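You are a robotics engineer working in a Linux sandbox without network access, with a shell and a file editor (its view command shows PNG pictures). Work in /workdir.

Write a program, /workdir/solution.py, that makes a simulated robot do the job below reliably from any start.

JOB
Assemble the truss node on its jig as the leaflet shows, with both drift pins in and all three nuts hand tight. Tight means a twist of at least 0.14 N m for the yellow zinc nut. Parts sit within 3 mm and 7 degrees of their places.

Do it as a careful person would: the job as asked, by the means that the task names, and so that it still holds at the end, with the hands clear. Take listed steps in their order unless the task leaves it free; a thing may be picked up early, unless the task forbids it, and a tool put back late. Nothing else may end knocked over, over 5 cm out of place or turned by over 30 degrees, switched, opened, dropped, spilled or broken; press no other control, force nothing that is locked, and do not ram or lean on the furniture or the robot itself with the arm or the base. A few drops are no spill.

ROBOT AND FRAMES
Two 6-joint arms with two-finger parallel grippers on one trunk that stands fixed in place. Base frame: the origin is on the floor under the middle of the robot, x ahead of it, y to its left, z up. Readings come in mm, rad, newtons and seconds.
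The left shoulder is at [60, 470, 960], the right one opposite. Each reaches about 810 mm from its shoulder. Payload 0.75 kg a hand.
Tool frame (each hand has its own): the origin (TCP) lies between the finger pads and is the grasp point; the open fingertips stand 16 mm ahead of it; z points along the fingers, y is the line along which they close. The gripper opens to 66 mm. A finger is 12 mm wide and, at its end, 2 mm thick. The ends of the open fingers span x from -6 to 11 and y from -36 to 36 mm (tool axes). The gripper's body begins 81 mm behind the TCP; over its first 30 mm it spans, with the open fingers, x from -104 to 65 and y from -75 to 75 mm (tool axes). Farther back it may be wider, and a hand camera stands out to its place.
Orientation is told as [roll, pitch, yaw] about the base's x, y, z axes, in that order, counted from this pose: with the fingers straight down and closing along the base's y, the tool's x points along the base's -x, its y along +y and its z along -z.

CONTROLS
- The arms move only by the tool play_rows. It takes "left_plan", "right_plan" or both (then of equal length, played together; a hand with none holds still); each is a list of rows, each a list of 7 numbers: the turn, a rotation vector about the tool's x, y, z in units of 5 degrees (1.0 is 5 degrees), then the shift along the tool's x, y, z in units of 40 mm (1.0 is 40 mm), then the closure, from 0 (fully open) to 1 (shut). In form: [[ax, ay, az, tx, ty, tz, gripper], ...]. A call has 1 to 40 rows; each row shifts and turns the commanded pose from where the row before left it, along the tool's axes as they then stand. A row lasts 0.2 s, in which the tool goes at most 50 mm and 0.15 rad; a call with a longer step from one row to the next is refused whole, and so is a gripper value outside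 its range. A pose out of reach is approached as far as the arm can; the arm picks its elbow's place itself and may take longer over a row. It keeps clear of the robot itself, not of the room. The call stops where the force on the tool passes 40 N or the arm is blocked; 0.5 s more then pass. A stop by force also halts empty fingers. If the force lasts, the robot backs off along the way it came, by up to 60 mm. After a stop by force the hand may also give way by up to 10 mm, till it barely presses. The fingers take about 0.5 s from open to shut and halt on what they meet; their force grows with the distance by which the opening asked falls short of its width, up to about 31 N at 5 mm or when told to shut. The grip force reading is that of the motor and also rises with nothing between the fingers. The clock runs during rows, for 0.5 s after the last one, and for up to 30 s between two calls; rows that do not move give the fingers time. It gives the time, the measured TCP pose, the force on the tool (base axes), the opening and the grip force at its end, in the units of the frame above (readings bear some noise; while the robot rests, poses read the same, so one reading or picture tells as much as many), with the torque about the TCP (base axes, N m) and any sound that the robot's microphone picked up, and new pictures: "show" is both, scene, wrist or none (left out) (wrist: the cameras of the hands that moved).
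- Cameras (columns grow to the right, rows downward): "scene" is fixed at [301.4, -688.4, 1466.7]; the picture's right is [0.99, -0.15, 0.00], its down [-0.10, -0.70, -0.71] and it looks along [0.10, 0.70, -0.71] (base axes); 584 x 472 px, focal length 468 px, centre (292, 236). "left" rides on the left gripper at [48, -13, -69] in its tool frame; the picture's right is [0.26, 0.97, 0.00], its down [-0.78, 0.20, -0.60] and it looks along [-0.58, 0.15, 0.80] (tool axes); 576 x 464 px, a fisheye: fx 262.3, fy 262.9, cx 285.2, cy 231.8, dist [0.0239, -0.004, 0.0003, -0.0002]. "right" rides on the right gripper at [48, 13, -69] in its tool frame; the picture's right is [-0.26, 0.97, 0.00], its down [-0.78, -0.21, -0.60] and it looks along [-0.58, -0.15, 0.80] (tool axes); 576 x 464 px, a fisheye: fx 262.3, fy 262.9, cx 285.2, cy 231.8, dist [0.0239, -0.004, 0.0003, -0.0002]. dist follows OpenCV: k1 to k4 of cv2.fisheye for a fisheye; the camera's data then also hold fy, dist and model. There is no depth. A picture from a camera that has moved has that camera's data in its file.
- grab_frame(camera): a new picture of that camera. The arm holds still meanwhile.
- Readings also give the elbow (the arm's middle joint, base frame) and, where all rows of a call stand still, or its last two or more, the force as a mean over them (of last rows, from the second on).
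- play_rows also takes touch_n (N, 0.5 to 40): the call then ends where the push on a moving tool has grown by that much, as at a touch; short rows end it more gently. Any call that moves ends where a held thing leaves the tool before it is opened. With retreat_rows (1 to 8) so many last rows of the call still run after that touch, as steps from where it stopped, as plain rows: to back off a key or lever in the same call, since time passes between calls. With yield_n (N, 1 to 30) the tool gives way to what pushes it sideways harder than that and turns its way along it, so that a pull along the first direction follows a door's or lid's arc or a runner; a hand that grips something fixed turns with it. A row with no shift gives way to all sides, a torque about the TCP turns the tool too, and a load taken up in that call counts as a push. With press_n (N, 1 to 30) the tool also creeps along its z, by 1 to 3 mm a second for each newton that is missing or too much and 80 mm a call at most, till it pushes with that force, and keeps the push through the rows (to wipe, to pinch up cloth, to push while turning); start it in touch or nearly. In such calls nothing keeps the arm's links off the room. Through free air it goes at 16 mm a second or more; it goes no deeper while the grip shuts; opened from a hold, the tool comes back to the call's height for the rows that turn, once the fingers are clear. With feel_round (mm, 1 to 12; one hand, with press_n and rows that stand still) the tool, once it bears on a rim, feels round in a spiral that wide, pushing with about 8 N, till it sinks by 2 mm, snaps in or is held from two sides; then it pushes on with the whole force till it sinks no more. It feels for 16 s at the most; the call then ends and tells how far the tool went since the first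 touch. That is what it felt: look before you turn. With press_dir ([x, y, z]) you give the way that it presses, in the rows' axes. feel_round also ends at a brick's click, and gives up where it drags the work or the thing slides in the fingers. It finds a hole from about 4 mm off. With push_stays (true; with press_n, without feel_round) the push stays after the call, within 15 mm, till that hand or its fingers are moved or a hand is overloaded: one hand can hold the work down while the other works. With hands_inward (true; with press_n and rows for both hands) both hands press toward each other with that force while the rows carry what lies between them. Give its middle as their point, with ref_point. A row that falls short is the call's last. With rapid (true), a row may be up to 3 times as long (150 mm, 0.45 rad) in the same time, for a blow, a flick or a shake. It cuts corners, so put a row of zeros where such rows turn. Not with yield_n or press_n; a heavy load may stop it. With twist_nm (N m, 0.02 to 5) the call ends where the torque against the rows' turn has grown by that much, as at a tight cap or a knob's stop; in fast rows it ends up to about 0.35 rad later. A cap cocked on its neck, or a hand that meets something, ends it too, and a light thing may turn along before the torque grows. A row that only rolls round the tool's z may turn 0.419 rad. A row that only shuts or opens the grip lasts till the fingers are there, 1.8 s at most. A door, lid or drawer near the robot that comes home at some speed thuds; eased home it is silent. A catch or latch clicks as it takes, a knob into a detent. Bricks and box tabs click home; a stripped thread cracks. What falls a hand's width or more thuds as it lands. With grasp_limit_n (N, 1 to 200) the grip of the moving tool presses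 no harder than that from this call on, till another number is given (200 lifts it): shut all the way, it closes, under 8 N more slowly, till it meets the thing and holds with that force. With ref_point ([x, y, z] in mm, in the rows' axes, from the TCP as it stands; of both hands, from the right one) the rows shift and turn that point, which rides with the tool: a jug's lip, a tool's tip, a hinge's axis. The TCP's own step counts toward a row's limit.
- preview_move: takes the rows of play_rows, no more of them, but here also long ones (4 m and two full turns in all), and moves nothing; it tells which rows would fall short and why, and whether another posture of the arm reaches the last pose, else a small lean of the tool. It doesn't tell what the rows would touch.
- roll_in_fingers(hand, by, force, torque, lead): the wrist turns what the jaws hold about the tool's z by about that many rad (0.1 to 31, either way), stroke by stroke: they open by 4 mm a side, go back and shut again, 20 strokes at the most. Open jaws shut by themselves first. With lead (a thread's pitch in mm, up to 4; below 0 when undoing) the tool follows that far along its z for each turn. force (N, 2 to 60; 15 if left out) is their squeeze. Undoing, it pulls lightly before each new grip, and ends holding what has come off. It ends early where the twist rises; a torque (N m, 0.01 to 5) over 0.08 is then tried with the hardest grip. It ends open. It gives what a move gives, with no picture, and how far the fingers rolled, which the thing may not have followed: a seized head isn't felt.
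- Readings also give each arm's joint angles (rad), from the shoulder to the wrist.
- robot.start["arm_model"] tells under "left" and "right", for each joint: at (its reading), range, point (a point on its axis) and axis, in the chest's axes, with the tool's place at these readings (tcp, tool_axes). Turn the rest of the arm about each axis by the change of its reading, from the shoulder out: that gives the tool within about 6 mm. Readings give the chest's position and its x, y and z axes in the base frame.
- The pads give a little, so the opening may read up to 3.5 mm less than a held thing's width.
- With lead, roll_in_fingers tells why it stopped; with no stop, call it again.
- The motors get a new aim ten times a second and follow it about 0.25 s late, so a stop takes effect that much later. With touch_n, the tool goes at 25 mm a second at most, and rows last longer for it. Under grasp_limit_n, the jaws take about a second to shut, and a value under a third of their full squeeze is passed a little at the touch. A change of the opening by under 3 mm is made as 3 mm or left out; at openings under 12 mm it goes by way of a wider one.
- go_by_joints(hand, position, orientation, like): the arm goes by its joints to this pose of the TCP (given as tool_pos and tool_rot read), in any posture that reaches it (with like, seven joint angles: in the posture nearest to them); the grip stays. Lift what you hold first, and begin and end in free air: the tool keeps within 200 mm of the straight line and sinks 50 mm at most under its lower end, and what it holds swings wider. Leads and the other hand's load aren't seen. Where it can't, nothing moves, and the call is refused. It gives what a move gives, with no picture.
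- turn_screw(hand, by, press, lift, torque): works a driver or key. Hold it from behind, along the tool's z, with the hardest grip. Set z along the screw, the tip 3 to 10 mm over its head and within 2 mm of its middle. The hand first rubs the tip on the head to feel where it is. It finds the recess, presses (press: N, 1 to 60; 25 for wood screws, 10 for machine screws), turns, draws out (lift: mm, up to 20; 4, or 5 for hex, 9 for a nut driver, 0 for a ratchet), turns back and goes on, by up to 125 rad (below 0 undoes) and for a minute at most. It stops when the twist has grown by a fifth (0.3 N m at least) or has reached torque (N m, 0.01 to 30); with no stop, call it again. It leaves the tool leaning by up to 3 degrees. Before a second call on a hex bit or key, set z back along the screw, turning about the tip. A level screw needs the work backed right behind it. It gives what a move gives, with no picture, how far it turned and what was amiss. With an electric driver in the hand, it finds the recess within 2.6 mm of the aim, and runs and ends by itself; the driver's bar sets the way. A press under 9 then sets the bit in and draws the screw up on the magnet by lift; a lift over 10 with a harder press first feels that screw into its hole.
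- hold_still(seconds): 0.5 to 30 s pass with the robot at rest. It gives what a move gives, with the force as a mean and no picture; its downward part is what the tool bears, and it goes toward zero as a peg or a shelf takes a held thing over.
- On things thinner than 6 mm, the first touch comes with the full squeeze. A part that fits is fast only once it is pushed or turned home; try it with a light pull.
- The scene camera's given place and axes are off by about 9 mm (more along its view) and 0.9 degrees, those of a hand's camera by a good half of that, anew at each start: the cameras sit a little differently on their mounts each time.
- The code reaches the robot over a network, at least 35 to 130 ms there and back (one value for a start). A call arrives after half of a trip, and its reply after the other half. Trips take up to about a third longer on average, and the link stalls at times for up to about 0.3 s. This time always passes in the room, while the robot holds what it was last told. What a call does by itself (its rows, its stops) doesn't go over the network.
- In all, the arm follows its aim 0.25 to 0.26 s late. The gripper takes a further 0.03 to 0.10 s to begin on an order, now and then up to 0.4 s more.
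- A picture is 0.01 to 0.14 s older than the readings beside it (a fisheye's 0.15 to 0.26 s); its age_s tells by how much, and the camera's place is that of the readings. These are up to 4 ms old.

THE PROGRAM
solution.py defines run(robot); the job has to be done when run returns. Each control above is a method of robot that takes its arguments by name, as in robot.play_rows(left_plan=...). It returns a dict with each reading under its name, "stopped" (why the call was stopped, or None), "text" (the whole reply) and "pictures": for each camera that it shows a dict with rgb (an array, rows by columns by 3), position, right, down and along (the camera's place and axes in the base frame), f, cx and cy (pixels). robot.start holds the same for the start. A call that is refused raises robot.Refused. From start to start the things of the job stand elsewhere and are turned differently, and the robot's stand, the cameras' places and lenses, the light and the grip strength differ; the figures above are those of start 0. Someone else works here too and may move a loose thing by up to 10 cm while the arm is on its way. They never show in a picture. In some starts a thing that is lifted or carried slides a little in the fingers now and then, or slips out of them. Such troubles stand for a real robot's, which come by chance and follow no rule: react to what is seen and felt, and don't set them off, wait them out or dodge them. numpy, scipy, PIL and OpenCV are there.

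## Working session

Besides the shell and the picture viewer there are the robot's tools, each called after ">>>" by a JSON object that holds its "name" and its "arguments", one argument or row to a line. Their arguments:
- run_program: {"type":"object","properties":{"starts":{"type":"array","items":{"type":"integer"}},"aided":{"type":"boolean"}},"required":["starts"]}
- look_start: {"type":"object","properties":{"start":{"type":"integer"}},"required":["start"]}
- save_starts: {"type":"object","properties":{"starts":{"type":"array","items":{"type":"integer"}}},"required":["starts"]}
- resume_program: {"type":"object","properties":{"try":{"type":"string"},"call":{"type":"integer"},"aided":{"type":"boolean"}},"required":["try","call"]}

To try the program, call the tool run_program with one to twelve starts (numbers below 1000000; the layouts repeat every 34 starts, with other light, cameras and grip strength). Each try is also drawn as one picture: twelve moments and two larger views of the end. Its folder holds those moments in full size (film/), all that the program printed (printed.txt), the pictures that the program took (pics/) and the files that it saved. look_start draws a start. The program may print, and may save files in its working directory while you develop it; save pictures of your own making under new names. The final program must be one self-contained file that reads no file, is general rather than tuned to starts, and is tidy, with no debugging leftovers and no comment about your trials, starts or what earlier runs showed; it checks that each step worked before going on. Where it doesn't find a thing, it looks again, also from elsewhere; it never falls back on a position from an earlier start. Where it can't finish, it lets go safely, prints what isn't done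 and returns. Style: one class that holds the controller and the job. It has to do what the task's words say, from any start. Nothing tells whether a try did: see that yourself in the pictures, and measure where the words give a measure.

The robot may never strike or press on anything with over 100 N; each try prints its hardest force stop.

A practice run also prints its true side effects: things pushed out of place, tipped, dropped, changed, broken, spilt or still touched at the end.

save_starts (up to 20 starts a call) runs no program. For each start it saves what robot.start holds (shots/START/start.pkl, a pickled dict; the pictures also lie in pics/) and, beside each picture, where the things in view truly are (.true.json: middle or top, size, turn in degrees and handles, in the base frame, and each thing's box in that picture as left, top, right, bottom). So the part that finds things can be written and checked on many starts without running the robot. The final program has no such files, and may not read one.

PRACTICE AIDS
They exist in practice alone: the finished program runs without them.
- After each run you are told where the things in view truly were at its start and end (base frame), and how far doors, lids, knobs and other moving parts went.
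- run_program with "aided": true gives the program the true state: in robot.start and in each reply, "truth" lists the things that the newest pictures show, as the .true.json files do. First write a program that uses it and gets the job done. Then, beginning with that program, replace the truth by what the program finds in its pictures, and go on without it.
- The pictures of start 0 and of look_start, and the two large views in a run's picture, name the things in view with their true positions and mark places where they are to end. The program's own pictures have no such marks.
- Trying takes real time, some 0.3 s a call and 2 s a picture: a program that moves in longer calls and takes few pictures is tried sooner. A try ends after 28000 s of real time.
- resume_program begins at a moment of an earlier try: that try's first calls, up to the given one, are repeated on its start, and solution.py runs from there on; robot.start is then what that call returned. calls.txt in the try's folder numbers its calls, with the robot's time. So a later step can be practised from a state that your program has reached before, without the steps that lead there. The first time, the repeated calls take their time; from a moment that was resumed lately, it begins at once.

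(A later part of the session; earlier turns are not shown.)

```bash
cd /workdir && cat vis.py && cat arm.py
```

```text
from geo import *


# ---------------------------------------------------------------- pictures

def make_view(picture, gains=1):
    """A fisheye picture with its lens and the camera's pose as the robot gives it."""
    axes = Rotation.from_matrix(np.array([picture['right'], picture['down'], picture['along']]).T).as_matrix()
    return Record(rgb=cv2.GaussianBlur(picture['rgb'].astype(np.float32), (0, 0), 0.7) * gains,
                  centre=np.array([picture['cx'], picture['cy']]), focal=np.array([picture['f'], picture['fy']]),
                  bend=np.r_[picture['dist'][::-1], 1], frame=pose(picture['position'], axes),
                  fingers=[], paints=None, open=None)


def project(view, points):
    """Pixels of points given in the camera's frame."""
    radius = np.maximum(np.hypot(points[..., 0], points[..., 1]), 1e-9)
    angle = np.arctan2(radius, points[..., 2])
    bent = angle * np.polyval(view.bend, np.minimum(angle, 1.6) ** 2)
    return points[..., :2] * (bent / radius)[..., None] * view.focal + view.centre


def rays(view, pixels):
    """Directions of pixels in the camera's frame."""
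    flat = (np.asarray(pixels, float) - view.centre) / view.focal
    angle = bent = length(flat)[..., None]
    for _ in range(5):
        angle = bent / np.polyval(view.bend, angle ** 2)
    return np.concatenate([unit(flat) * np.sin(angle), np.cos(angle)], -1)


def sample(image, pixels):
    pixels = np.asarray(pixels, np.float32)
    return cv2.remap(image, pixels[..., 0], pixels[..., 1], cv2.INTER_LINEAR, borderMode=cv2.BORDER_REPLICATE)


def in_picture(view, pixels, border=4):
    height, width = view.rgb.shape[:2]
    inside = ((pixels > border) & (pixels < (width - 1 - border, height - 1 - border))).all(-1)
    return inside & (length(pixels - view.centre) < 283 - border)


def paints(rgb):
    """How much each colour looks like each paint, from 0 to 1, along a new last axis."""
    logs, bright = np.log(rgb + 4), rgb.max(-1)
    red, blue = logs[..., 0] - logs[..., 1], logs[..., 2] - logs[..., 1]
    return np.stack([
        ramp(blue - red, 0.3, 0.6) * ramp(blue, 0.0, 0.12) * ramp(bright, 35, 55),
        ramp(red + 0.6 * blue, 0.2, 0.34) * ramp(bright, 40, 60),
        ramp(-blue, 0.55, 0.75) * ramp(bright, 70, 100),
        np.maximum(ramp(-blue - 0.8 * np.maximum(red, -0.15), 0.22, 0.42), ramp(-blue, 0.55, 0.7)) * ramp(bright, 25, 40),
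        ramp(np.hypot(red - 0.03, blue + 0.03), 0.27, 0.15) * ramp(bright, 45, 70),
        1 - ramp(bright, 50, 85),
        ramp(np.hypot(red - 0.26, 0.7 * (blue + 0.35)), 0.22, 0.14) * ramp(bright, 45, 70)], -1)


def uncovered(view, hulls, margin):
    """Which pixels lie within the lens's rim and show none of these hulls, given in the camera's frame."""
    height, width = view.rgb.shape[:2]
    pixels = np.stack(np.meshgrid(np.arange(1.5, width, 4), np.arange(1.5, height, 4)), -1)
    behind = hidden(np.zeros(3), 2000 * rays(view, pixels.reshape(-1, 2)), hulls, margin)
    free = in_picture(view, pixels, 3) & ~behind.reshape(pixels.shape[:2])
    return cv2.resize(free.astype(np.float32), (width, height)) > 0.9


def paint_maps(view):
    """The paints of each pixel, and which pixels count: not those of the fingers."""
    if view.paints is None:
        view.paints = paints(view.rgb)
    if view.open is None:
        view.open = uncovered(view, view.fingers, 1.0)
    return view.paints, view.open


def pixels_at(view, points):
    """Rows and columns of those of the points, given in the base frame, that fall on pixels which count."""
    pixels = project(view, carry(inverse(view.frame), points))
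    columns, rows = np.round(pixels[in_picture(view, pixels, 12)]).astype(int).T
    free = paint_maps(view)[1][rows, columns]
    return rows[free], columns[free]


def colours_at(view, points, paint):
    """The colours of those of the points that show this paint."""
    pixels = pixels_at(view, points)
    return view.rgb[pixels][view.paints[pixels][:, paint] > 0.5]


def paint_share(views, points, paint):
    """The share of the points that show this paint, or about a half if the views show few of them."""
    values = np.concatenate([paint_maps(view)[0][pixels_at(view, points)][:, paint] for view in views])
    return (values.sum() + 1) / (len(values) + 2)


def without(view, hulls, margin=2.0):
    """A copy of the view in which the pixels of these hulls, given in the base frame, don't count."""
    free = paint_maps(view)[1] & uncovered(view, moved_hulls(hulls, inverse(view.frame)), margin)
    return Record(**{**vars(view), 'open': free})


# ---------------------------------------------------------------- finding things by their paint

def make_probe(inside, paint, around=np.zeros((0, 3)), around_paint=BLUE):
    """Points that should show their paint, and points round them that should not."""
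    return Record(points=np.vstack([inside, around]),
                  paint=np.r_[np.broadcast_to(paint, len(inside)), np.broadcast_to(around_paint, len(around))],
                  weight=np.r_[np.full(len(inside), 1 / len(inside)), np.full(len(around), -1 / max(len(around), 1))])


def evidence(views, kind, poses):
    """How well the paints of the kind's probe show at each pose, summed over the views: 1 for each perfect match."""
    total, probe = np.zeros(len(poses)), kind.probe
    for view in views:
        maps, free = paint_maps(view)
        pixels = project(view, carry(inverse(view.frame) @ poses, probe.points))
        columns, rows = (np.clip(pixels[..., i] + 0.5, 0, free.shape[1 - i] - 1).astype(int) for i in (0, 1))
        value = (maps[rows, columns, probe.paint] - 0.2 * (probe.weight > 0)) * free[rows, columns]
        total += value @ probe.weight / 0.8
    return total


def overlap(views, kind, poses):
    """For each pose: the pixels within the kind's silhouette that show its paint, less those that don't."""
    total = np.zeros(len(poses))
    for view in views:
        maps, free = paint_maps(view)
        corners = [project(view, carry(inverse(view.frame) @ poses, hull.corners)) for hull in kind.shape.hulls]
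        low = np.clip(np.hstack(corners).min((0, 1)), 0, np.array(free.shape[::-1]) - 1).astype(int)
        high = np.maximum(np.hstack(corners).max((0, 1)).astype(int), low) + 1
        window = np.s_[low[1]:high[1], low[0]:high[0]]
        gain = (2 * maps[window][..., kind.paint] - 1) * free[window]
        for index, pieces in enumerate(zip(*(np.round(piece - low).astype(np.int32) for piece in corners))):
            mask = np.zeros(gain.shape, np.uint8)
            for piece in pieces:
                cv2.fillConvexPoly(mask, cv2.convexHull(piece), 1)
            total[index] += cv2.mean(gain, mask)[0] * cv2.countNonZero(mask)
    return total


def climb(rate, views, kind, start, doubt, random, rounds=6, count=150):
    """The pose near the start that rates best, by evidence or by overlap, and its rating."""
    best, score = start, rate(views, kind, start[None])[0]
    for _ in range(rounds):
        twists = random.normal(size=(count, 6)) @ np.linalg.cholesky(doubt).T
        scores = rate(views, kind, start @ from_twist(twists))
        leaders = np.argsort(-scores)[:count // 8]
        if scores[leaders[0]] > score:
            best, score = start @ from_twist(twists[leaders[0]]), scores[leaders[0]]
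        start = start @ from_twist(twists[leaders].mean(0))
        doubt = 0.25 * doubt + 0.75 * twists[leaders].T @ twists[leaders] / len(leaders)
    return best, score


def painted_spots(view, paint, low, high, area, count, random):
    """Points between two heights behind each patch of this paint that could be part of a thing of this area."""
    maps, free = paint_maps(view)
    _, _, stats, centres = cv2.connectedComponentsWithStats(((maps[..., paint] > 0.5) & free).astype(np.uint8))
    eye, sizes = place_of(view.frame), stats[1:, cv2.CC_STAT_AREA]
    dip = -(rays(view, centres[1:]) @ view.frame[2, :3])
    seen = sizes * ((eye[2] - low) / np.maximum(dip, 0.1) / view.focal[0]) ** 2
    patches = np.repeat(1 + np.flatnonzero((dip > 0.3) & (sizes >= 12) & (seen > area / 12) & (seen < 4 * area)), count)
    pixels = centres[patches] + stats[patches, 2:4] * random.normal(0, 0.12, (len(patches), 2))
    directions = rays(view, pixels) @ view.frame[:3, :3].T
    return eye + directions * ((random.uniform(low, high, len(patches)) - eye[2]) / directions[:, 2])[:, None]


# ---------------------------------------------------------------- fitting things to their edges

def outline(view, shape, placed, blockers=()):
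    """The shape's edge points that the camera can see, their pixels and the outward normals in the picture."""
    eye = place_of(inverse(placed))
    sight = unit(eye - shape.points)
    front_a, front_b = (sight * shape.face_a).sum(1), (sight * shape.face_b).sum(1)
    rim = (front_a > 0) != (front_b > 0)
    keep = np.flatnonzero(rim | shape.crease & (front_a > 0))
    points = carry(placed, shape.points[keep])
    pixels = project(view, points)
    seen = in_picture(view, pixels) & (points[:, 2] > 5)
    keep, points, pixels = keep[seen], points[seen], pixels[seen]
    seen = ~hidden(eye, shape.points[keep] + 0.3 * sight[keep], shape.hulls, -0.05)
    seen &= ~hidden(np.zeros(3), points * 0.99, blockers, 0.5)
    keep, points, pixels = keep[seen], points[seen], pixels[seen]
    ahead = project(view, points + 0.1 * shape.tangent[keep] @ placed[:3, :3].T) - pixels
    normals = unit(ahead[:, ::-1] * (1, -1))
    outward = np.where(rim[keep, None] & ~shape.crease[keep, None], shape.face_a[keep] + shape.face_b[keep],
                       np.where(front_a[keep, None] > 0, shape.face_b[keep], shape.face_a[keep]))
    outside = project(view, points + 0.1 * outward @ placed[:3, :3].T) - pixels
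    return keep, pixels, normals * np.sign((outside * normals).sum(1))[:, None]


def edge_scores(view, shape, keep, pixels, normals, reach):
    """How well each half-pixel step along each normal looks like that edge."""
    steps = np.arange(-2 * reach - 5, 2 * reach + 6) * 0.5
    line = pixels[:, None] + normals[:, None] * steps[:, None]
    side = normals[:, None, ::-1] * (1, -1)
    rgb = (sample(view.rgb, line + side) + sample(view.rgb, line) + sample(view.rgb, line - side)) / 3
    kinds = paints(rgb)
    own = np.take_along_axis(kinds, shape.paint[keep, None, None], 2)[..., 0]
    slope = length(rgb[:, 7:-3] - rgb[:, 3:-7])
    strength = slope / (slope + 12 + 0.1 * rgb[:, 5:-5].max(2))
    differs = np.where(shape.crease[keep, None], 1 - 0.4 * own[:, 10:],
                       (1 - own[:, 10:]) * (1 - 0.8 * kinds[:, 10:, DARK]))
    score = strength * own[:, :-10] * differs * in_picture(view, line[:, 5:-5], 2)
    return steps[5:-5], score, slope


def find_edges(view, shape, keep, pixels, normals, reach):
    """Distance along each normal to the best matching edge, and how far to trust it."""
    steps, score, slope = edge_scores(view, shape, keep, pixels, normals, reach + 1)
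    peak = (slope[:, 1:-1] >= slope[:, :-2]) & (slope[:, 1:-1] > slope[:, 2:])
    score = score[:, 1:-1] * peak
    best = (score * np.exp(-0.5 * (steps[1:-1] / (0.8 * reach)) ** 2)).argmax(1)
    rows = np.arange(len(best))
    before, at, after = (slope[rows, best + i] for i in range(3))
    offset = steps[best + 1] + 0.25 * (after - before) / np.maximum(2 * at - before - after, 1e-3)
    return np.clip(offset, -reach - 1, reach + 1), ramp(score[rows, best], 0.08, 0.45)


def edge_jacobian(view, placed, points, normals):
    """Change of each point's distance along its normal with a twist of the shape."""
    inside = carry(placed, points)
    base = project(view, inside)
    slope = np.stack([((project(view, inside + 0.01 * axis) - base) * normals).sum(1) * 100
                      for axis in placed[:3, :3].T], 1)
    return np.c_[slope, np.cross(points, slope)]


def track(view, shape, guess, doubt, blockers=(), reaches=(12, 8, 5, 3, 2), start=None):
    """Fits the shape's pose in the camera's frame to the picture's edges, from a guess with this covariance."""
    placed, prior = guess if start is None else start, np.linalg.inv(doubt)
    fit = Record(placed=guess, doubt=doubt, count=0.0, share=0.0, seen=0)
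    for reach in reaches:
        keep, pixels, normals = outline(view, shape, placed, blockers)
        if len(keep) < 6:
            break
        offset, trust = find_edges(view, shape, keep, pixels, normals, reach)
        jacobian = edge_jacobian(view, placed, shape.points[keep], normals)
        away, step = to_twist(inverse(placed) @ guess), np.zeros(6)
        for width in np.geomspace(reach, max(0.5, reach / 6), 5):
            weight = trust / (1 + ((offset - jacobian @ step) / width) ** 2) ** 2
            weight /= (width + 0.3) ** 2 * max(1, np.sqrt(weight.sum() / 25))
            after = np.linalg.inv((jacobian.T * weight) @ jacobian + prior)
            step = after @ ((jacobian.T * weight) @ offset + prior @ away)
        placed = placed @ from_twist(step)
        count = (trust * (np.abs(offset - jacobian @ step) < 1)).sum()
        fit = Record(placed=placed, doubt=after, count=count, share=count / len(keep), seen=len(keep))
    return fit


def absorb(doubt, slope, expected, guess, fit):
    """Kalman step of a state that moves a shape's pose by this slope: its change and its new covariance."""
    gain = doubt @ slope.T @ np.linalg.inv(expected)
    after = doubt - gain @ (expected - fit.doubt) @ gain.T
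    return gain @ to_twist(inverse(guess) @ fit.placed), (after + after.T) / 2
from vis import *


# ---------------------------------------------------------------- the arms

DOWN = rot_y(np.pi)
UPPER_ARM, ELBOW_OFFSET, FOREARM, HAND = 300.0, 59.5, 300.0, 199.72
ELBOW_BEND = np.arctan2(ELBOW_OFFSET, UPPER_ARM)
JOINTS_LOW = np.array([-1.2, -0.9, 0.55, -2.4, 0.15, -2.88])
JOINTS_HIGH = np.array([1.6, 1.19, 2.6, 2.4, 2.1, 2.88])
TIP = np.array([3.4, 0, 15.8])
WIDEST = 66.0
SHOULDER_LIMIT = 14.6  # N m: with more weight on it the shoulder can hold and lower the arm, but not lift it


def forward(arm, joints):
    """The tool's pose at these joint angles (or at each row of them)."""
    waist, shoulder, elbow, roll, pitch, spin = np.moveaxis(joints, -1, 0)
    return (shift(*arm.shoulder) @ rot_z(-arm.side * waist) @ rot_y(shoulder) @ shift(ELBOW_OFFSET, 0, UPPER_ARM)
            @ rot_y(elbow) @ shift(z=FOREARM) @ rot_z(-arm.side * roll) @ rot_y(pitch) @ rot_z(-arm.side * spin)
            @ shift(z=HAND))


def backward(arm, tool):
    """Joint angles for tool poses, elbow up; a pose out of reach gives an elbow just beyond its limit."""
    wrist = place_of(tool) - HAND * tool[..., :3, 2] - arm.shoulder
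    upper = np.hypot(UPPER_ARM, ELBOW_OFFSET)
    cosine = (length(wrist) ** 2 - upper ** 2 - FOREARM ** 2) / (2 * upper * FOREARM)
    bend = np.arccos(np.clip(cosine, -1, np.cos(JOINTS_LOW[2] - ELBOW_BEND - 0.07)))
    bearing = np.arctan2(wrist[..., 1], wrist[..., 0])
    upper_pitch = (np.arctan2(length(wrist[..., :2]), wrist[..., 2])
                   - np.arctan2(FOREARM * np.sin(bend), upper + FOREARM * np.cos(bend)))
    rest = rot_y(-upper_pitch - bend) @ rot_z(-bearing) @ tool
    return np.stack([-arm.side * bearing, upper_pitch - ELBOW_BEND, bend + ELBOW_BEND,
                     -arm.side * np.arctan2(rest[..., 1, 2], rest[..., 0, 2]),
                     np.arccos(np.clip(rest[..., 2, 2], -1, 1)),
                     -arm.side * np.arctan2(rest[..., 2, 1], -rest[..., 2, 0])], -1)


def tool_jacobian(arm, joints):
    """The tool's twist, in its own axes, for a change of each joint."""
    tools = forward(arm, joints + np.vstack([np.zeros(6), 1e-5 * np.eye(6)]))
    return to_twist(inverse(tools[0]) @ tools[1:]).T * 1e5


def weights(arm, joints, mass):
    """The torques on the joints, in N m, from the arm's own weight and from a mass in kg at the tool."""
    joints = joints[..., None, :] + np.vstack([np.zeros(6), 1e-5 * np.eye(6)])
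    tools = forward(arm, joints)
    elbow = UPPER_ARM * np.cos(joints[..., 1]) - ELBOW_OFFSET * np.sin(joints[..., 1])
    wrist, tool = tools[..., 2, 3] - HAND * tools[..., 2, 2], tools[..., 2, 3]
    return [981 * (lumps[..., 1:] - lumps[..., :1]) for lumps in (1.16 * elbow + 1.135 * wrist + 0.46 * tool, mass * tool)]


def shoulder_load(arm, joints, mass):
    return -sum(weights(arm, joints, mass))[..., 1]


def sag(arm, joints):
    """How far the motors' aims must lead the joints to bear the weight."""
    own, load = weights(arm, joints, arm.load)
    return (own * (0, 2.15, 1.7, 5, 5, 0) + load * (0, 4.5, 6, 10, 10, 0)) / 1000


def friction(arm, joints):
    """How much further the aims must lead to make the joints move."""
    borne = np.abs(sum(weights(arm, joints, arm.load)))
    return arm.stickiness * ((2.4, 0, 0, 2.3, 2.5, 2.5) + borne * (0, 1.55, 1.5, 2.5, 2.5, 0) + 0.2) / 1000


def read_joints(arm, reply):
    """Joint angles from a reply, sharpened by the tool's pose, which is given more finely."""
    joints = np.delete(reply[arm.name + '_joint angles'], 2)
    axes = Rotation.from_euler('xyz', reply[arm.name + '_tool_rot']).as_matrix()
    error = to_twist(inverse(forward(arm, joints)) @ pose(reply[arm.name + '_tool_pos'], axes) @ DOWN)
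    weight = np.repeat([0.01, 1], 3)
    rows = np.vstack([tool_jacobian(arm, joints) * weight[:, None], np.eye(6)])
    return joints + np.linalg.lstsq(rows, np.r_[error * weight, np.zeros(6)], rcond=None)[0]


def strain(joints):
    """Cost of a posture: it rises near the limits and near a straight elbow or wrist, and is endless beyond them."""
    room = np.minimum(joints - JOINTS_LOW, JOINTS_HIGH - joints)
    cost = (ramp(room, np.array([0.2, 0.1, 0.3, 1.2, 0.4, 0.5]), 0) ** 2).sum(-1)
    return np.where((room > 0).all(-1), cost + 0.03 * np.abs(joints[..., 5]), np.inf)


def make_finger():
    """The finger on the tool's +y side, shut: a wedge with a round bulge at its root, and the carriage behind."""
    wedge = solid([ring([(-22.7, 6.0), (19.5, 6.0), (19.7, 27.5), (-22.7, 27.5)], -42),
                   ring([(-1.6, 0.07), (8.45, 0.07), (8.25, 1.9), (-1.6, 1.9)], TIP[2])], DARK, step=2)
    across, along = circle(1.0).T
    bulge = solid([np.c_[16.35 + 9.85 * across, 6.85 - along, -50.15 + 9.85 * along],
                   np.c_[16.35 + 11.05 * across, 25.2 + 1.2 * across - 0.35 * along, -50.15 + 11.05 * along]], DARK)
    bulge.paint = np.where(bulge.points[:, 0] > 17, DARK, BLUE)
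    out = join(wedge, bulge)
    out.hulls += solid([ring(oblong(-28, 27, 8, 26), -85), ring(oblong(-23, 20, 6, 26), -42)], DARK).hulls
    return out


FINGER = make_finger()
FINGER_POINTS = np.vstack([FINGER.hulls[0].corners, thinned(FINGER.points[FINGER.points[:, 2] > -15], 5),
                           thinned(FINGER.points[FINGER.points[:, 2] <= -15], 12)])
BODY_POINTS = np.vstack([grid((-30, 0, 35), np.linspace(-75, 75, 7), [-78]), grid((-106, -80, -55), (-42, 0, 42), [-81]),
                         grid((38, 66), (-34, 0, 34), [-60]), grid((-106, 66), (-50, 50), [-135])])


def fingers(width):
    return join(moved(FINGER, shift(y=width / 2)), moved(FINGER, shift(y=-width / 2) @ np.diag([1.0, -1, 1, 1])))


def hand_points(widths):
    """Points on the hand at this opening, or at each of these."""
    finger = FINGER_POINTS + np.multiply.outer(widths, (0, 0.5, 0))[..., None, :]
    body = np.broadcast_to(BODY_POINTS, np.shape(widths) + BODY_POINTS.shape)
    return np.concatenate([finger, finger * (1, -1, 1), body], -2)


def finger_probe(width):
    """Points on the fingers' edges, set a little inward, and points in the air round their tips."""
    shape = fingers(width)
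    outward = unit(shape.face_a + shape.face_b)
    wedge = (shape.paint == DARK) & (shape.points[:, 2] > -38)
    around = (shape.points + 3 * outward)[wedge & (shape.points[:, 2] > -15)]
    return make_probe(thinned((shape.points - outward)[wedge], 4), DARK, thinned(around, 3), DARK)
```

```bash
cd /workdir && sed -n 1,340p job.py
```

```text
from things import *


# ---------------------------------------------------------------- the job

class TrussJob:
    """Both arms, what is known of the bench, and the steps of the leaflet."""

    SURVEY = [(320, 110, 960, -20), (490, 110, 960, -30), (570, 370, 960, 0), (380, 390, 960, 0)]
    PARKING = (330, 450, 950, 0)
    HOVER = 45.0  # how far above its grip the hand looks at a part
    GAP = 5.0  # between a part and each finger, before the grip

    def __init__(self, robot):
        self.robot, self.random = robot, np.random.default_rng(0)
        self.arms = [self.make_arm('left', 1, 0), self.make_arm('right', -1, 12)]
        self.jig, self.leaflet, self.furniture, self.parts, self.last_seen = None, None, [], [], None
        # The covariance of what is calibrated: for each arm its joints' offsets and its camera's mount, then the jig.
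        self.doubt = block_diag(*[np.eye(6) * (2 * DEGREE) ** 2, spread(5, 0.6)] * 2, spread((15, 15, 0.3), (0.03, 0.03, 3)))
        self.take_readings(robot.start)

    # ------------------------------------------------------------ moving

    @staticmethod
    def make_arm(name, side, first):
        return Record(name=name, side=side, shoulder=np.array([60.0, 470 * side, 960]), offsets=np.zeros(6),
                      slot=slice(first, first + 6), camera_slot=slice(first + 6, first + 12), camera=None,
                      gains=np.ones(3, np.float32), aim=None, drift=np.zeros(6), stickiness=np.ones(6),
                      opening=WIDEST, held=None, load=0.0,
                      parked=True)

    def take_readings(self, reply):
        for arm in self.arms:
            arm.joints, arm.width = read_joints(arm, reply), reply[arm.name + '_width']

    def tool(self, arm):
        return forward(arm, arm.joints + arm.offsets)

    def solve(self, arm, tools):
        """The joint readings at which the tool truly has these poses."""
        return backward(arm, tools) - arm.offsets

    def lead(self, arm, joints):
        """How far the aims must lead these joint angles, friction aside."""
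        return arm.drift + sag(arm, joints)

    def play(self, arm, aims, opening):
        """Sends the motors through these aims, one to a row unless the step is too long for one."""
        way = [arm.aim]
        for aim in aims:
            step = to_twist(inverse(forward(arm, way[-1])) @ forward(arm, aim))
            lift = np.interp(shoulder_load(arm, aim, arm.load), (12, 13.5, SHOULDER_LIMIT), (0.11, 0.035, 0.012))
            count = max(length(step[:3]) / 46, length(step[3:]) / 0.14, (way[-1] - aim)[1] / lift)
            way += list(np.linspace(way[-1], aim, 2 + int(count))[1:])
        for first in range(0, len(way) - 1, 40):
            batch = np.array(way[first:first + 41])
            tools = forward(arm, batch)
            steps = to_twist(inverse(tools[:-1]) @ tools[1:])
            rows = np.c_[steps[:, 3:] / (5 * DEGREE), steps[:, :3] / 40, np.full(len(steps), 1 - opening / WIDEST)]
            reply = self.robot.play_rows(**{arm.name + '_plan': rows.tolist()})
            self.take_readings(reply)
            arm.aim, arm.opening = batch[-1], opening
            if reply['stopped']:
                self.set_aim(arm, arm.joints + self.lead(arm, arm.joints) - arm.drift)
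                raise RuntimeError(f"the {arm.name} arm was stopped: {reply['stopped']}")

    def set_aim(self, arm, aim):
        """Rows only add to the commanded pose, so small errors gather in it; this sets it outright."""
        tool = forward(arm, aim)
        angles = Rotation.from_matrix((tool @ DOWN)[:3, :3]).as_euler('xyz')
        self.take_readings(self.robot.go_by_joints(hand=arm.name, position=place_of(tool).tolist(),
                                                   orientation=angles.tolist(), like=np.insert(aim, 2, 0).tolist()))
        arm.aim, arm.drift = aim, np.zeros(6)

    def follow(self, arm, way, pace=28.0, opening=None, free=True):
        """Goes through these joint angles at so many mm a row, with the aims leading by sag and friction."""
        way = np.vstack([arm.joints, np.clip(way, JOINTS_LOW - 0.08, JOINTS_HIGH + 0.02)])
        legs = np.maximum(length(np.diff(place_of(forward(arm, way)), axis=0)) / pace,
                          np.abs(np.diff(way, axis=0)) @ (0.8, 0.8, 0.8, 0.8, 0.8, 1) / 0.11)
        along = np.r_[0, np.cumsum(legs + 1e-6)]
        speeds = np.r_[0.3, 0.7, np.ones(int(along[-1])), 0.6, 0.25][-2 - int(2 * along[-1]):]
        joints = np.array([np.interp(np.cumsum(speeds) / speeds.sum() * along[-1], along, column)
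                           for column in way.T]).T
        lean_in = np.clip((arm.aim - arm.joints - self.lead(arm, arm.joints)) / friction(arm, arm.joints), -1, 1)
        aims, turning, run = [], arm.joints, np.zeros(6)
        for row, lead, band in zip(joints, self.lead(arm, joints), friction(arm, joints)):
            moves = (np.abs(row - turning) > 0.001) | ((row - turning) * run > 0)
            run = np.where(moves, np.where((row - turning) * run > 0, run, 0) + row - turning, run)
            lean_in, turning = np.where(moves, np.sign(run), lean_in), np.where(moves, row, turning)
            aims.append(turning + lead + band * lean_in)
        self.play(arm, aims + aims[-1:], arm.opening if opening is None else opening)
        self.loosen(arm, 0.0003 + 0.002 * min(np.abs(way[-1] - way[0]).sum(), 1) if self.jig else 0)
        if free:
            lag, band = arm.aim - arm.joints - self.lead(arm, arm.joints), friction(arm, arm.joints)
            sliding = np.abs(run) > 0.004
            error = np.clip(lag - np.where(sliding, band * lean_in, np.clip(lag, -band, band)), -0.02, 0.02)
            arm.drift = arm.drift + 0.5 * error
            arm.stickiness = np.clip(arm.stickiness + 0.2 * sliding * lean_in * error / np.maximum(band, 0.01), 0.6, 1.5)

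    def go(self, arm, tool, pace=15.0, opening=None, free=True):
        """Takes the tool straight to this pose."""
        start, shares = self.tool(arm), np.linspace(0, 1, 7)[1:, None]
        self.follow(arm, self.solve(arm, start @ from_twist(shares * to_twist(inverse(start) @ tool))), pace, opening, free)

    def miss(self, arm, tool, point):
        """How far this point would be from its place, if it rode with the tool to where the tool now is."""
        return carry(self.tool(arm) @ inverse(tool), [point])[0] - point

    def settle(self, arm, tool, point, within, pace=15.0, opening=None):
        """Goes to a pose, and again while friction leaves the point further off than so many mm along x, y and z."""
        for _ in range(4):
            self.go(arm, tool, pace, opening)
            if length(self.miss(arm, tool, point) / within) < 1:
                break

    def travel(self, arm, tool, opening=None):
        """Goes to a pose over everything on the table, no higher than it must."""
        for other in self.arms:
            if other is not arm and not other.parked:
                self.park(other)
        if shoulder_load(arm, arm.joints, arm.load) > SHOULDER_LIMIT:
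            self.draw_in(arm)
        self.set_aim(arm, arm.aim - arm.drift)
        ends, hulls = np.array([self.tool(arm), tool]), self.obstacles() if self.jig else []
        points = hand_points(max(arm.opening, arm.width, opening or 0))
        if arm.held:
            points = np.vstack([points, carry(arm.held.frame, arm.held.kind.points)])
        for rise in (0, 20, 45, 75, 110, 150):
            raised = shift(z=np.maximum(ends[:, 2, 3].min() + rise - ends[:, 2, 3], 0)) @ ends
            way = np.linspace(*self.solve(arm, raised), 30)
            swept = carry(forward(arm, way + arm.offsets), points)
            room = np.minimum(nearness(swept, hulls, 25), swept[..., 2] - TABLE).min(1)
            if (room > np.minimum(np.linspace(10, 80, 30), np.linspace(80, 10, 30)).clip(0, 20)).all():
                break
        arm.parked = False
        self.follow(arm, [*way, self.solve(arm, tool)], 28 if arm.held else 35, opening)

    def lift(self, arm, height):
        """Raises the tool; by the elbow alone where the shoulder can't."""
        if shoulder_load(arm, arm.joints, arm.load) < SHOULDER_LIMIT:
            self.go(arm, shift(z=height) @ self.tool(arm), 12)
        else:
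            self.follow(arm, arm.joints - (0, 0, height / 350, 0, 0, 0), 12)

    def draw_in(self, arm):
        """Relieves the shoulder: the elbow lifts the load, the wrist folds it inward, and then the arm comes back."""
        raised = np.r_[arm.joints[:2], max(arm.joints[2] - 0.4, JOINTS_LOW[2] + 0.05), arm.joints[3:]]
        tool, outward = forward(arm, raised), rot_z(-arm.side * raised[0])
        along = (inverse(outward) @ tool)[:3, 2]
        wrist = shift(*place_of(tool) - HAND * tool[:3, 2]) @ outward
        folded = backward(arm, wrist @ rot_y(np.arctan2(along[0], -along[2]) + 0.25) @ inverse(wrist) @ tool)
        self.follow(arm, [raised, np.r_[raised[:3], folded[3:]]], 20)
        self.follow(arm, arm.joints + (0, -0.3, 0.5, 0, -0.4, 0), 20)

    @staticmethod
    def stand(arm, x, y, z, yaw):
        """An upright pose of the tool, given for the left arm and mirrored for the right."""
        return shift(x, y * arm.side, z) @ rot_z(yaw * arm.side * DEGREE) @ DOWN

    def park(self, arm):
        self.travel(arm, self.stand(arm, *self.PARKING))
        arm.parked = True

    def set_fingers(self, arm, opening):
        self.play(arm, [arm.aim] * 2, opening)

    def set_load(self, arm, load):
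        self.loosen(arm, 0.015 * abs(load - arm.load))
        arm.load = load

    # ------------------------------------------------------------ calibrating

    def loosen(self, arm, angle):
        """Allows for the joints' offsets changing with posture and load."""
        self.doubt[arm.slot, arm.slot] += np.eye(6) * angle ** 2

    def snap(self, arm):
        view = make_view(self.robot.grab_frame(camera=arm.name)['pictures'][arm.name], arm.gains)
        if arm.camera is None:
            arm.camera = inverse(self.tool(arm)) @ view.frame
        view.arm, view.joints, view.width = arm, arm.joints, arm.width
        return self.place_view(view)

    def place_view(self, view):
        """Puts the view where the latest calibration has it."""
        arm = view.arm
        view.frame = forward(arm, view.joints + arm.offsets) @ arm.camera
        view.fingers = moved_hulls(fingers(view.width).hulls, inverse(arm.camera))
        return view

    def obstacles(self, *ignored):
        """The hulls of the jig, the stands, the leaflet and the parts that lie somewhere, in the base frame."""
        bodies = [self.jig] + self.furniture + [part for part in self.parts if not part.arm]
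        return [hull for body in bodies if not any(body is other for other in ignored)
                for hull in moved_hulls(body.kind.shape.hulls, body.frame)]

    def blockers(self, view, body):
        """What may hide a body in this view, in the camera's frame."""
        hulls, held = view.fingers + moved_hulls(self.obstacles(body), inverse(view.frame)), view.arm.held
        if held and held is not body:
            hulls += moved_hulls(held.kind.shape.hulls, inverse(view.arm.camera) @ held.frame)
        return hulls

    def match(self, view, kind, guess, doubt, blockers):
        """Fits a shape near a guess in the camera's frame; if that goes badly, its paint is searched for first."""
        fit = track(view, kind.shape, guess, doubt, blockers)
        if fit.share < 0.65:
            start, _ = climb(evidence, [view], kind, view.frame @ guess, doubt, self.random)
            other = track(view, kind.shape, guess, doubt, blockers, start=inverse(view.frame) @ start)
            fit = other if other.count > fit.count else fit
        return fit

    def calibrate(self, view, kind, guess, slope, blockers, least):
        """Learns offsets, mounts and the jig's pose from a fit of the fingers or the jig, if enough edges match."""
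        back = adjoint(inverse(guess))
        slope[:, view.arm.camera_slot] = -back
        expected = slope @ self.doubt @ slope.T + back @ spread(0.15, 0.07) @ back.T
        fit = view.fit = self.match(view, kind, guess, expected, blockers)
        if fit.share < 0.4 or fit.count < least:
            return False
        change, self.doubt = absorb(self.doubt, slope, expected, guess, fit)
        for arm in self.arms:
            arm.offsets = arm.offsets + change[arm.slot]
            arm.camera = arm.camera @ from_twist(change[arm.camera_slot])
        if self.jig:
            nudge = from_twist(to_twist(self.jig.frame @ from_twist(change[-6:]) @ inverse(self.jig.frame)))
            for body in [self.jig] + self.furniture + [part for part in self.parts if not part.arm]:
                body.frame = nudge @ body.frame
        self.place_view(view)
        return True

    def calibrate_on_fingers(self, view):
        hand = Record(shape=fingers(view.width), probe=finger_probe(view.width))
        bare = Record(**{**vars(view), 'fingers': [], 'open': None})
        return self.calibrate(bare, hand, inverse(view.arm.camera), np.zeros((6, len(self.doubt))), [], 90)

    def calibrate_on_jig(self, view, least=60):
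        arm, guess = view.arm, inverse(self.place_view(view).frame) @ self.jig.frame
        slope = np.eye(len(self.doubt))[-6:]
        slope[:, arm.slot] = -adjoint(inverse(arm.camera @ guess)) @ tool_jacobian(arm, view.joints + arm.offsets)
        return self.calibrate(view, JIG, guess, slope, self.blockers(view, self.jig), least)

    def find_upright(self, kind, views, low, high):
        """The best pose on the table, within these bounds of x, y and yaw, and its evidence."""
        x, y, yaw = self.random.uniform(low, high, (3000, 3)).T
        poses = shift(x, y, TABLE) @ rot_z(yaw)
        start = poses[evidence(views, kind, poses).argmax()]
        return climb(evidence, views, kind, start, spread((15, 20, 0.01), (0.01, 0.01, 4)), self.random)

    def find_jig(self, views):
        """Finds the cameras' mounts from the fingers, then the jig, and from that the joints' offsets."""
        for view in views:
            self.calibrate_on_fingers(view)
        frame, score = self.find_upright(JIG, [self.place_view(view) for view in views], (250, -250, -0.4),
                                         (500, 250, 0.4))
        if score < 1:
            return False
        self.jig = Record(kind=JIG, frame=frame)
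        views = sorted(views, key=lambda view: -evidence([view], JIG, frame[None])[0])
        for arm in self.arms:
            self.balance(arm, [view for view in views if view.arm is arm])
        missed = [view for view in views if not self.calibrate_on_jig(view, 200)]
        missed = [view for view in missed if not self.calibrate_on_jig(view)]
        return all(sum(view.arm is arm for view in views) > sum(view.arm is arm for view in missed)
                   for arm in self.arms)

    def balance(self, arm, views):
        """Sets the camera's colour gains so that the jig's two paints look as they should."""
        logs = []
        for paint in (BLUE, RED):
            points = carry(self.jig.frame, JIG.probe.points[(JIG.probe.paint == paint) & (JIG.probe.weight > 0)])
            colours = np.vstack([colours_at(view, points, paint) for view in views])
            if len(colours) < 10:
                return
            logs.append(np.median(np.log(colours + 4), 0))
        gains = np.exp(JIG_COLOUR - np.mean(logs, 0)).astype(np.float32)
        arm.gains = arm.gains * gains
        for view in views:
            view.rgb, view.paints = view.rgb * gains, None

    # ------------------------------------------------------------ finding the parts

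    def see(self, view, part, noise=0.15):
        """Fits a part to a view whose own place is good to so many mm, and takes the result if it is sound."""
        guess = inverse(view.arm.camera if part.arm else view.frame) @ part.frame
        back = adjoint(inverse(guess))
        expected = part.doubt + back @ spread(noise, noise / 5) @ back.T
        fit = self.match(view, part.kind, guess, expected, self.blockers(view, part.source or part))
        if fit.share > 0.35 and fit.count > 8:
            change, part.doubt = absorb(part.doubt, np.eye(6), expected, guess, fit)
            part.frame = part.frame @ from_twist(change)
        return fit

    def examine(self, kind, frame, views, mm, noise, source=None):
        """The best fit to the views of a part that lies near this pose: flat or upright, unless it plainly leans."""
        weights = np.array([evidence([view], kind, frame[None])[0] for view in views])
        views = [views[i] for i in np.argsort(-weights)[:3] if weights[i] > 0.25 * weights.max()] or views[:1]
        starts = [(frame @ variant, 1.0) for variant in kind.variants]
        if kind is TUBE:
            clear, doubt = self.without_alike(views, kind, source), spread((3 * mm, 1.5 * mm, 1.5 * mm), (12, 5, 5))
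            starts = [climb(overlap, clear, kind, start, doubt, self.random, 9, 64) for start, _ in starts]
            starts = [(start, 1.0) for start, _ in sorted(starts, key=lambda pair: -pair[1])[:3]]
        elif lean(frame) < 25 * DEGREE or kind is NUT:
            starts += [(levelled(frame) @ variant, 1.5) for variant in kind.variants]
        trials = []
        for start, bonus in starts:
            tilt = 0.3 if bonus > 1 else 10
            trial = Record(kind=kind, frame=start, doubt=spread(mm, (tilt, tilt, 10)), arm=None, source=source,
                           step=None)
            fits = [self.see(view, trial, noise) for view in views]
            trial.count = sum(fit.count for fit in fits)
            trial.share = trial.count / max(sum(fit.seen for fit in fits), 12)
            if kind is TUBE:
                bonus -= 0.7 * paint_share(views, carry(trial.frame, ring(circle(3, 8, (*kind.holes, 0)), 2)), RED)
            trials.append((trial.count * trial.share ** 2 * bonus, trial))
        return max(trials, key=lambda pair: pair[0])[1]

    def without_alike(self, views, kind, *ignored):
        """Copies of the views in which known things of this kind's paint don't count."""
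        alike = [hull for hull in self.obstacles(*ignored)
                 if hull.paint == kind.paint or (hull.paint, kind.paint) == (YELLOW, ZINC)]
        return [without(view, alike) for view in views]

    def candidates(self, kind, views):
        """Poses where the views show the paint and outline of this kind, the likeliest first."""
        obstacles, views, poses, doubts, found = self.obstacles(), self.without_alike(views, kind), [], [], []
        for stance, low, high in kind.stances:
            count, rise = (20 if kind.half.max() < 20 else 100), np.abs(stance[2, :3]) @ kind.half / 2
            spots = np.vstack([painted_spots(view, kind.paint, TABLE + low, TABLE + high + rise, kind.area, count,
                                             self.random) for view in views])
            spots = spots[(np.abs(spots[:, :2] - (500, 0)) < (370, 700)).all(1) & (distance(spots, obstacles) > -3)]
            spots[:, 2] = np.minimum(spots[:, 2], TABLE + high)
            if kind is NUT:
                spots = spots[self.gaps(spots - (0, 0, 2 * rise), self.leaflet) < 8]
            poses += list(shift(*spots.T) @ rot_z(self.random.uniform(0, 2 * np.pi, len(spots))) @ stance)
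            doubts += [spread(np.minimum(2 + kind.half / 8, (high - low) / 2), 2 if high - low < 5 else 8)] * len(spots)
        poses = np.reshape(poses, (-1, 4, 4))
        scores = evidence(views, kind, poses)
        while len(found) < 2 * kind.count + 3 and scores.max(initial=0) > 0.15:
            best = scores.argmax()
```

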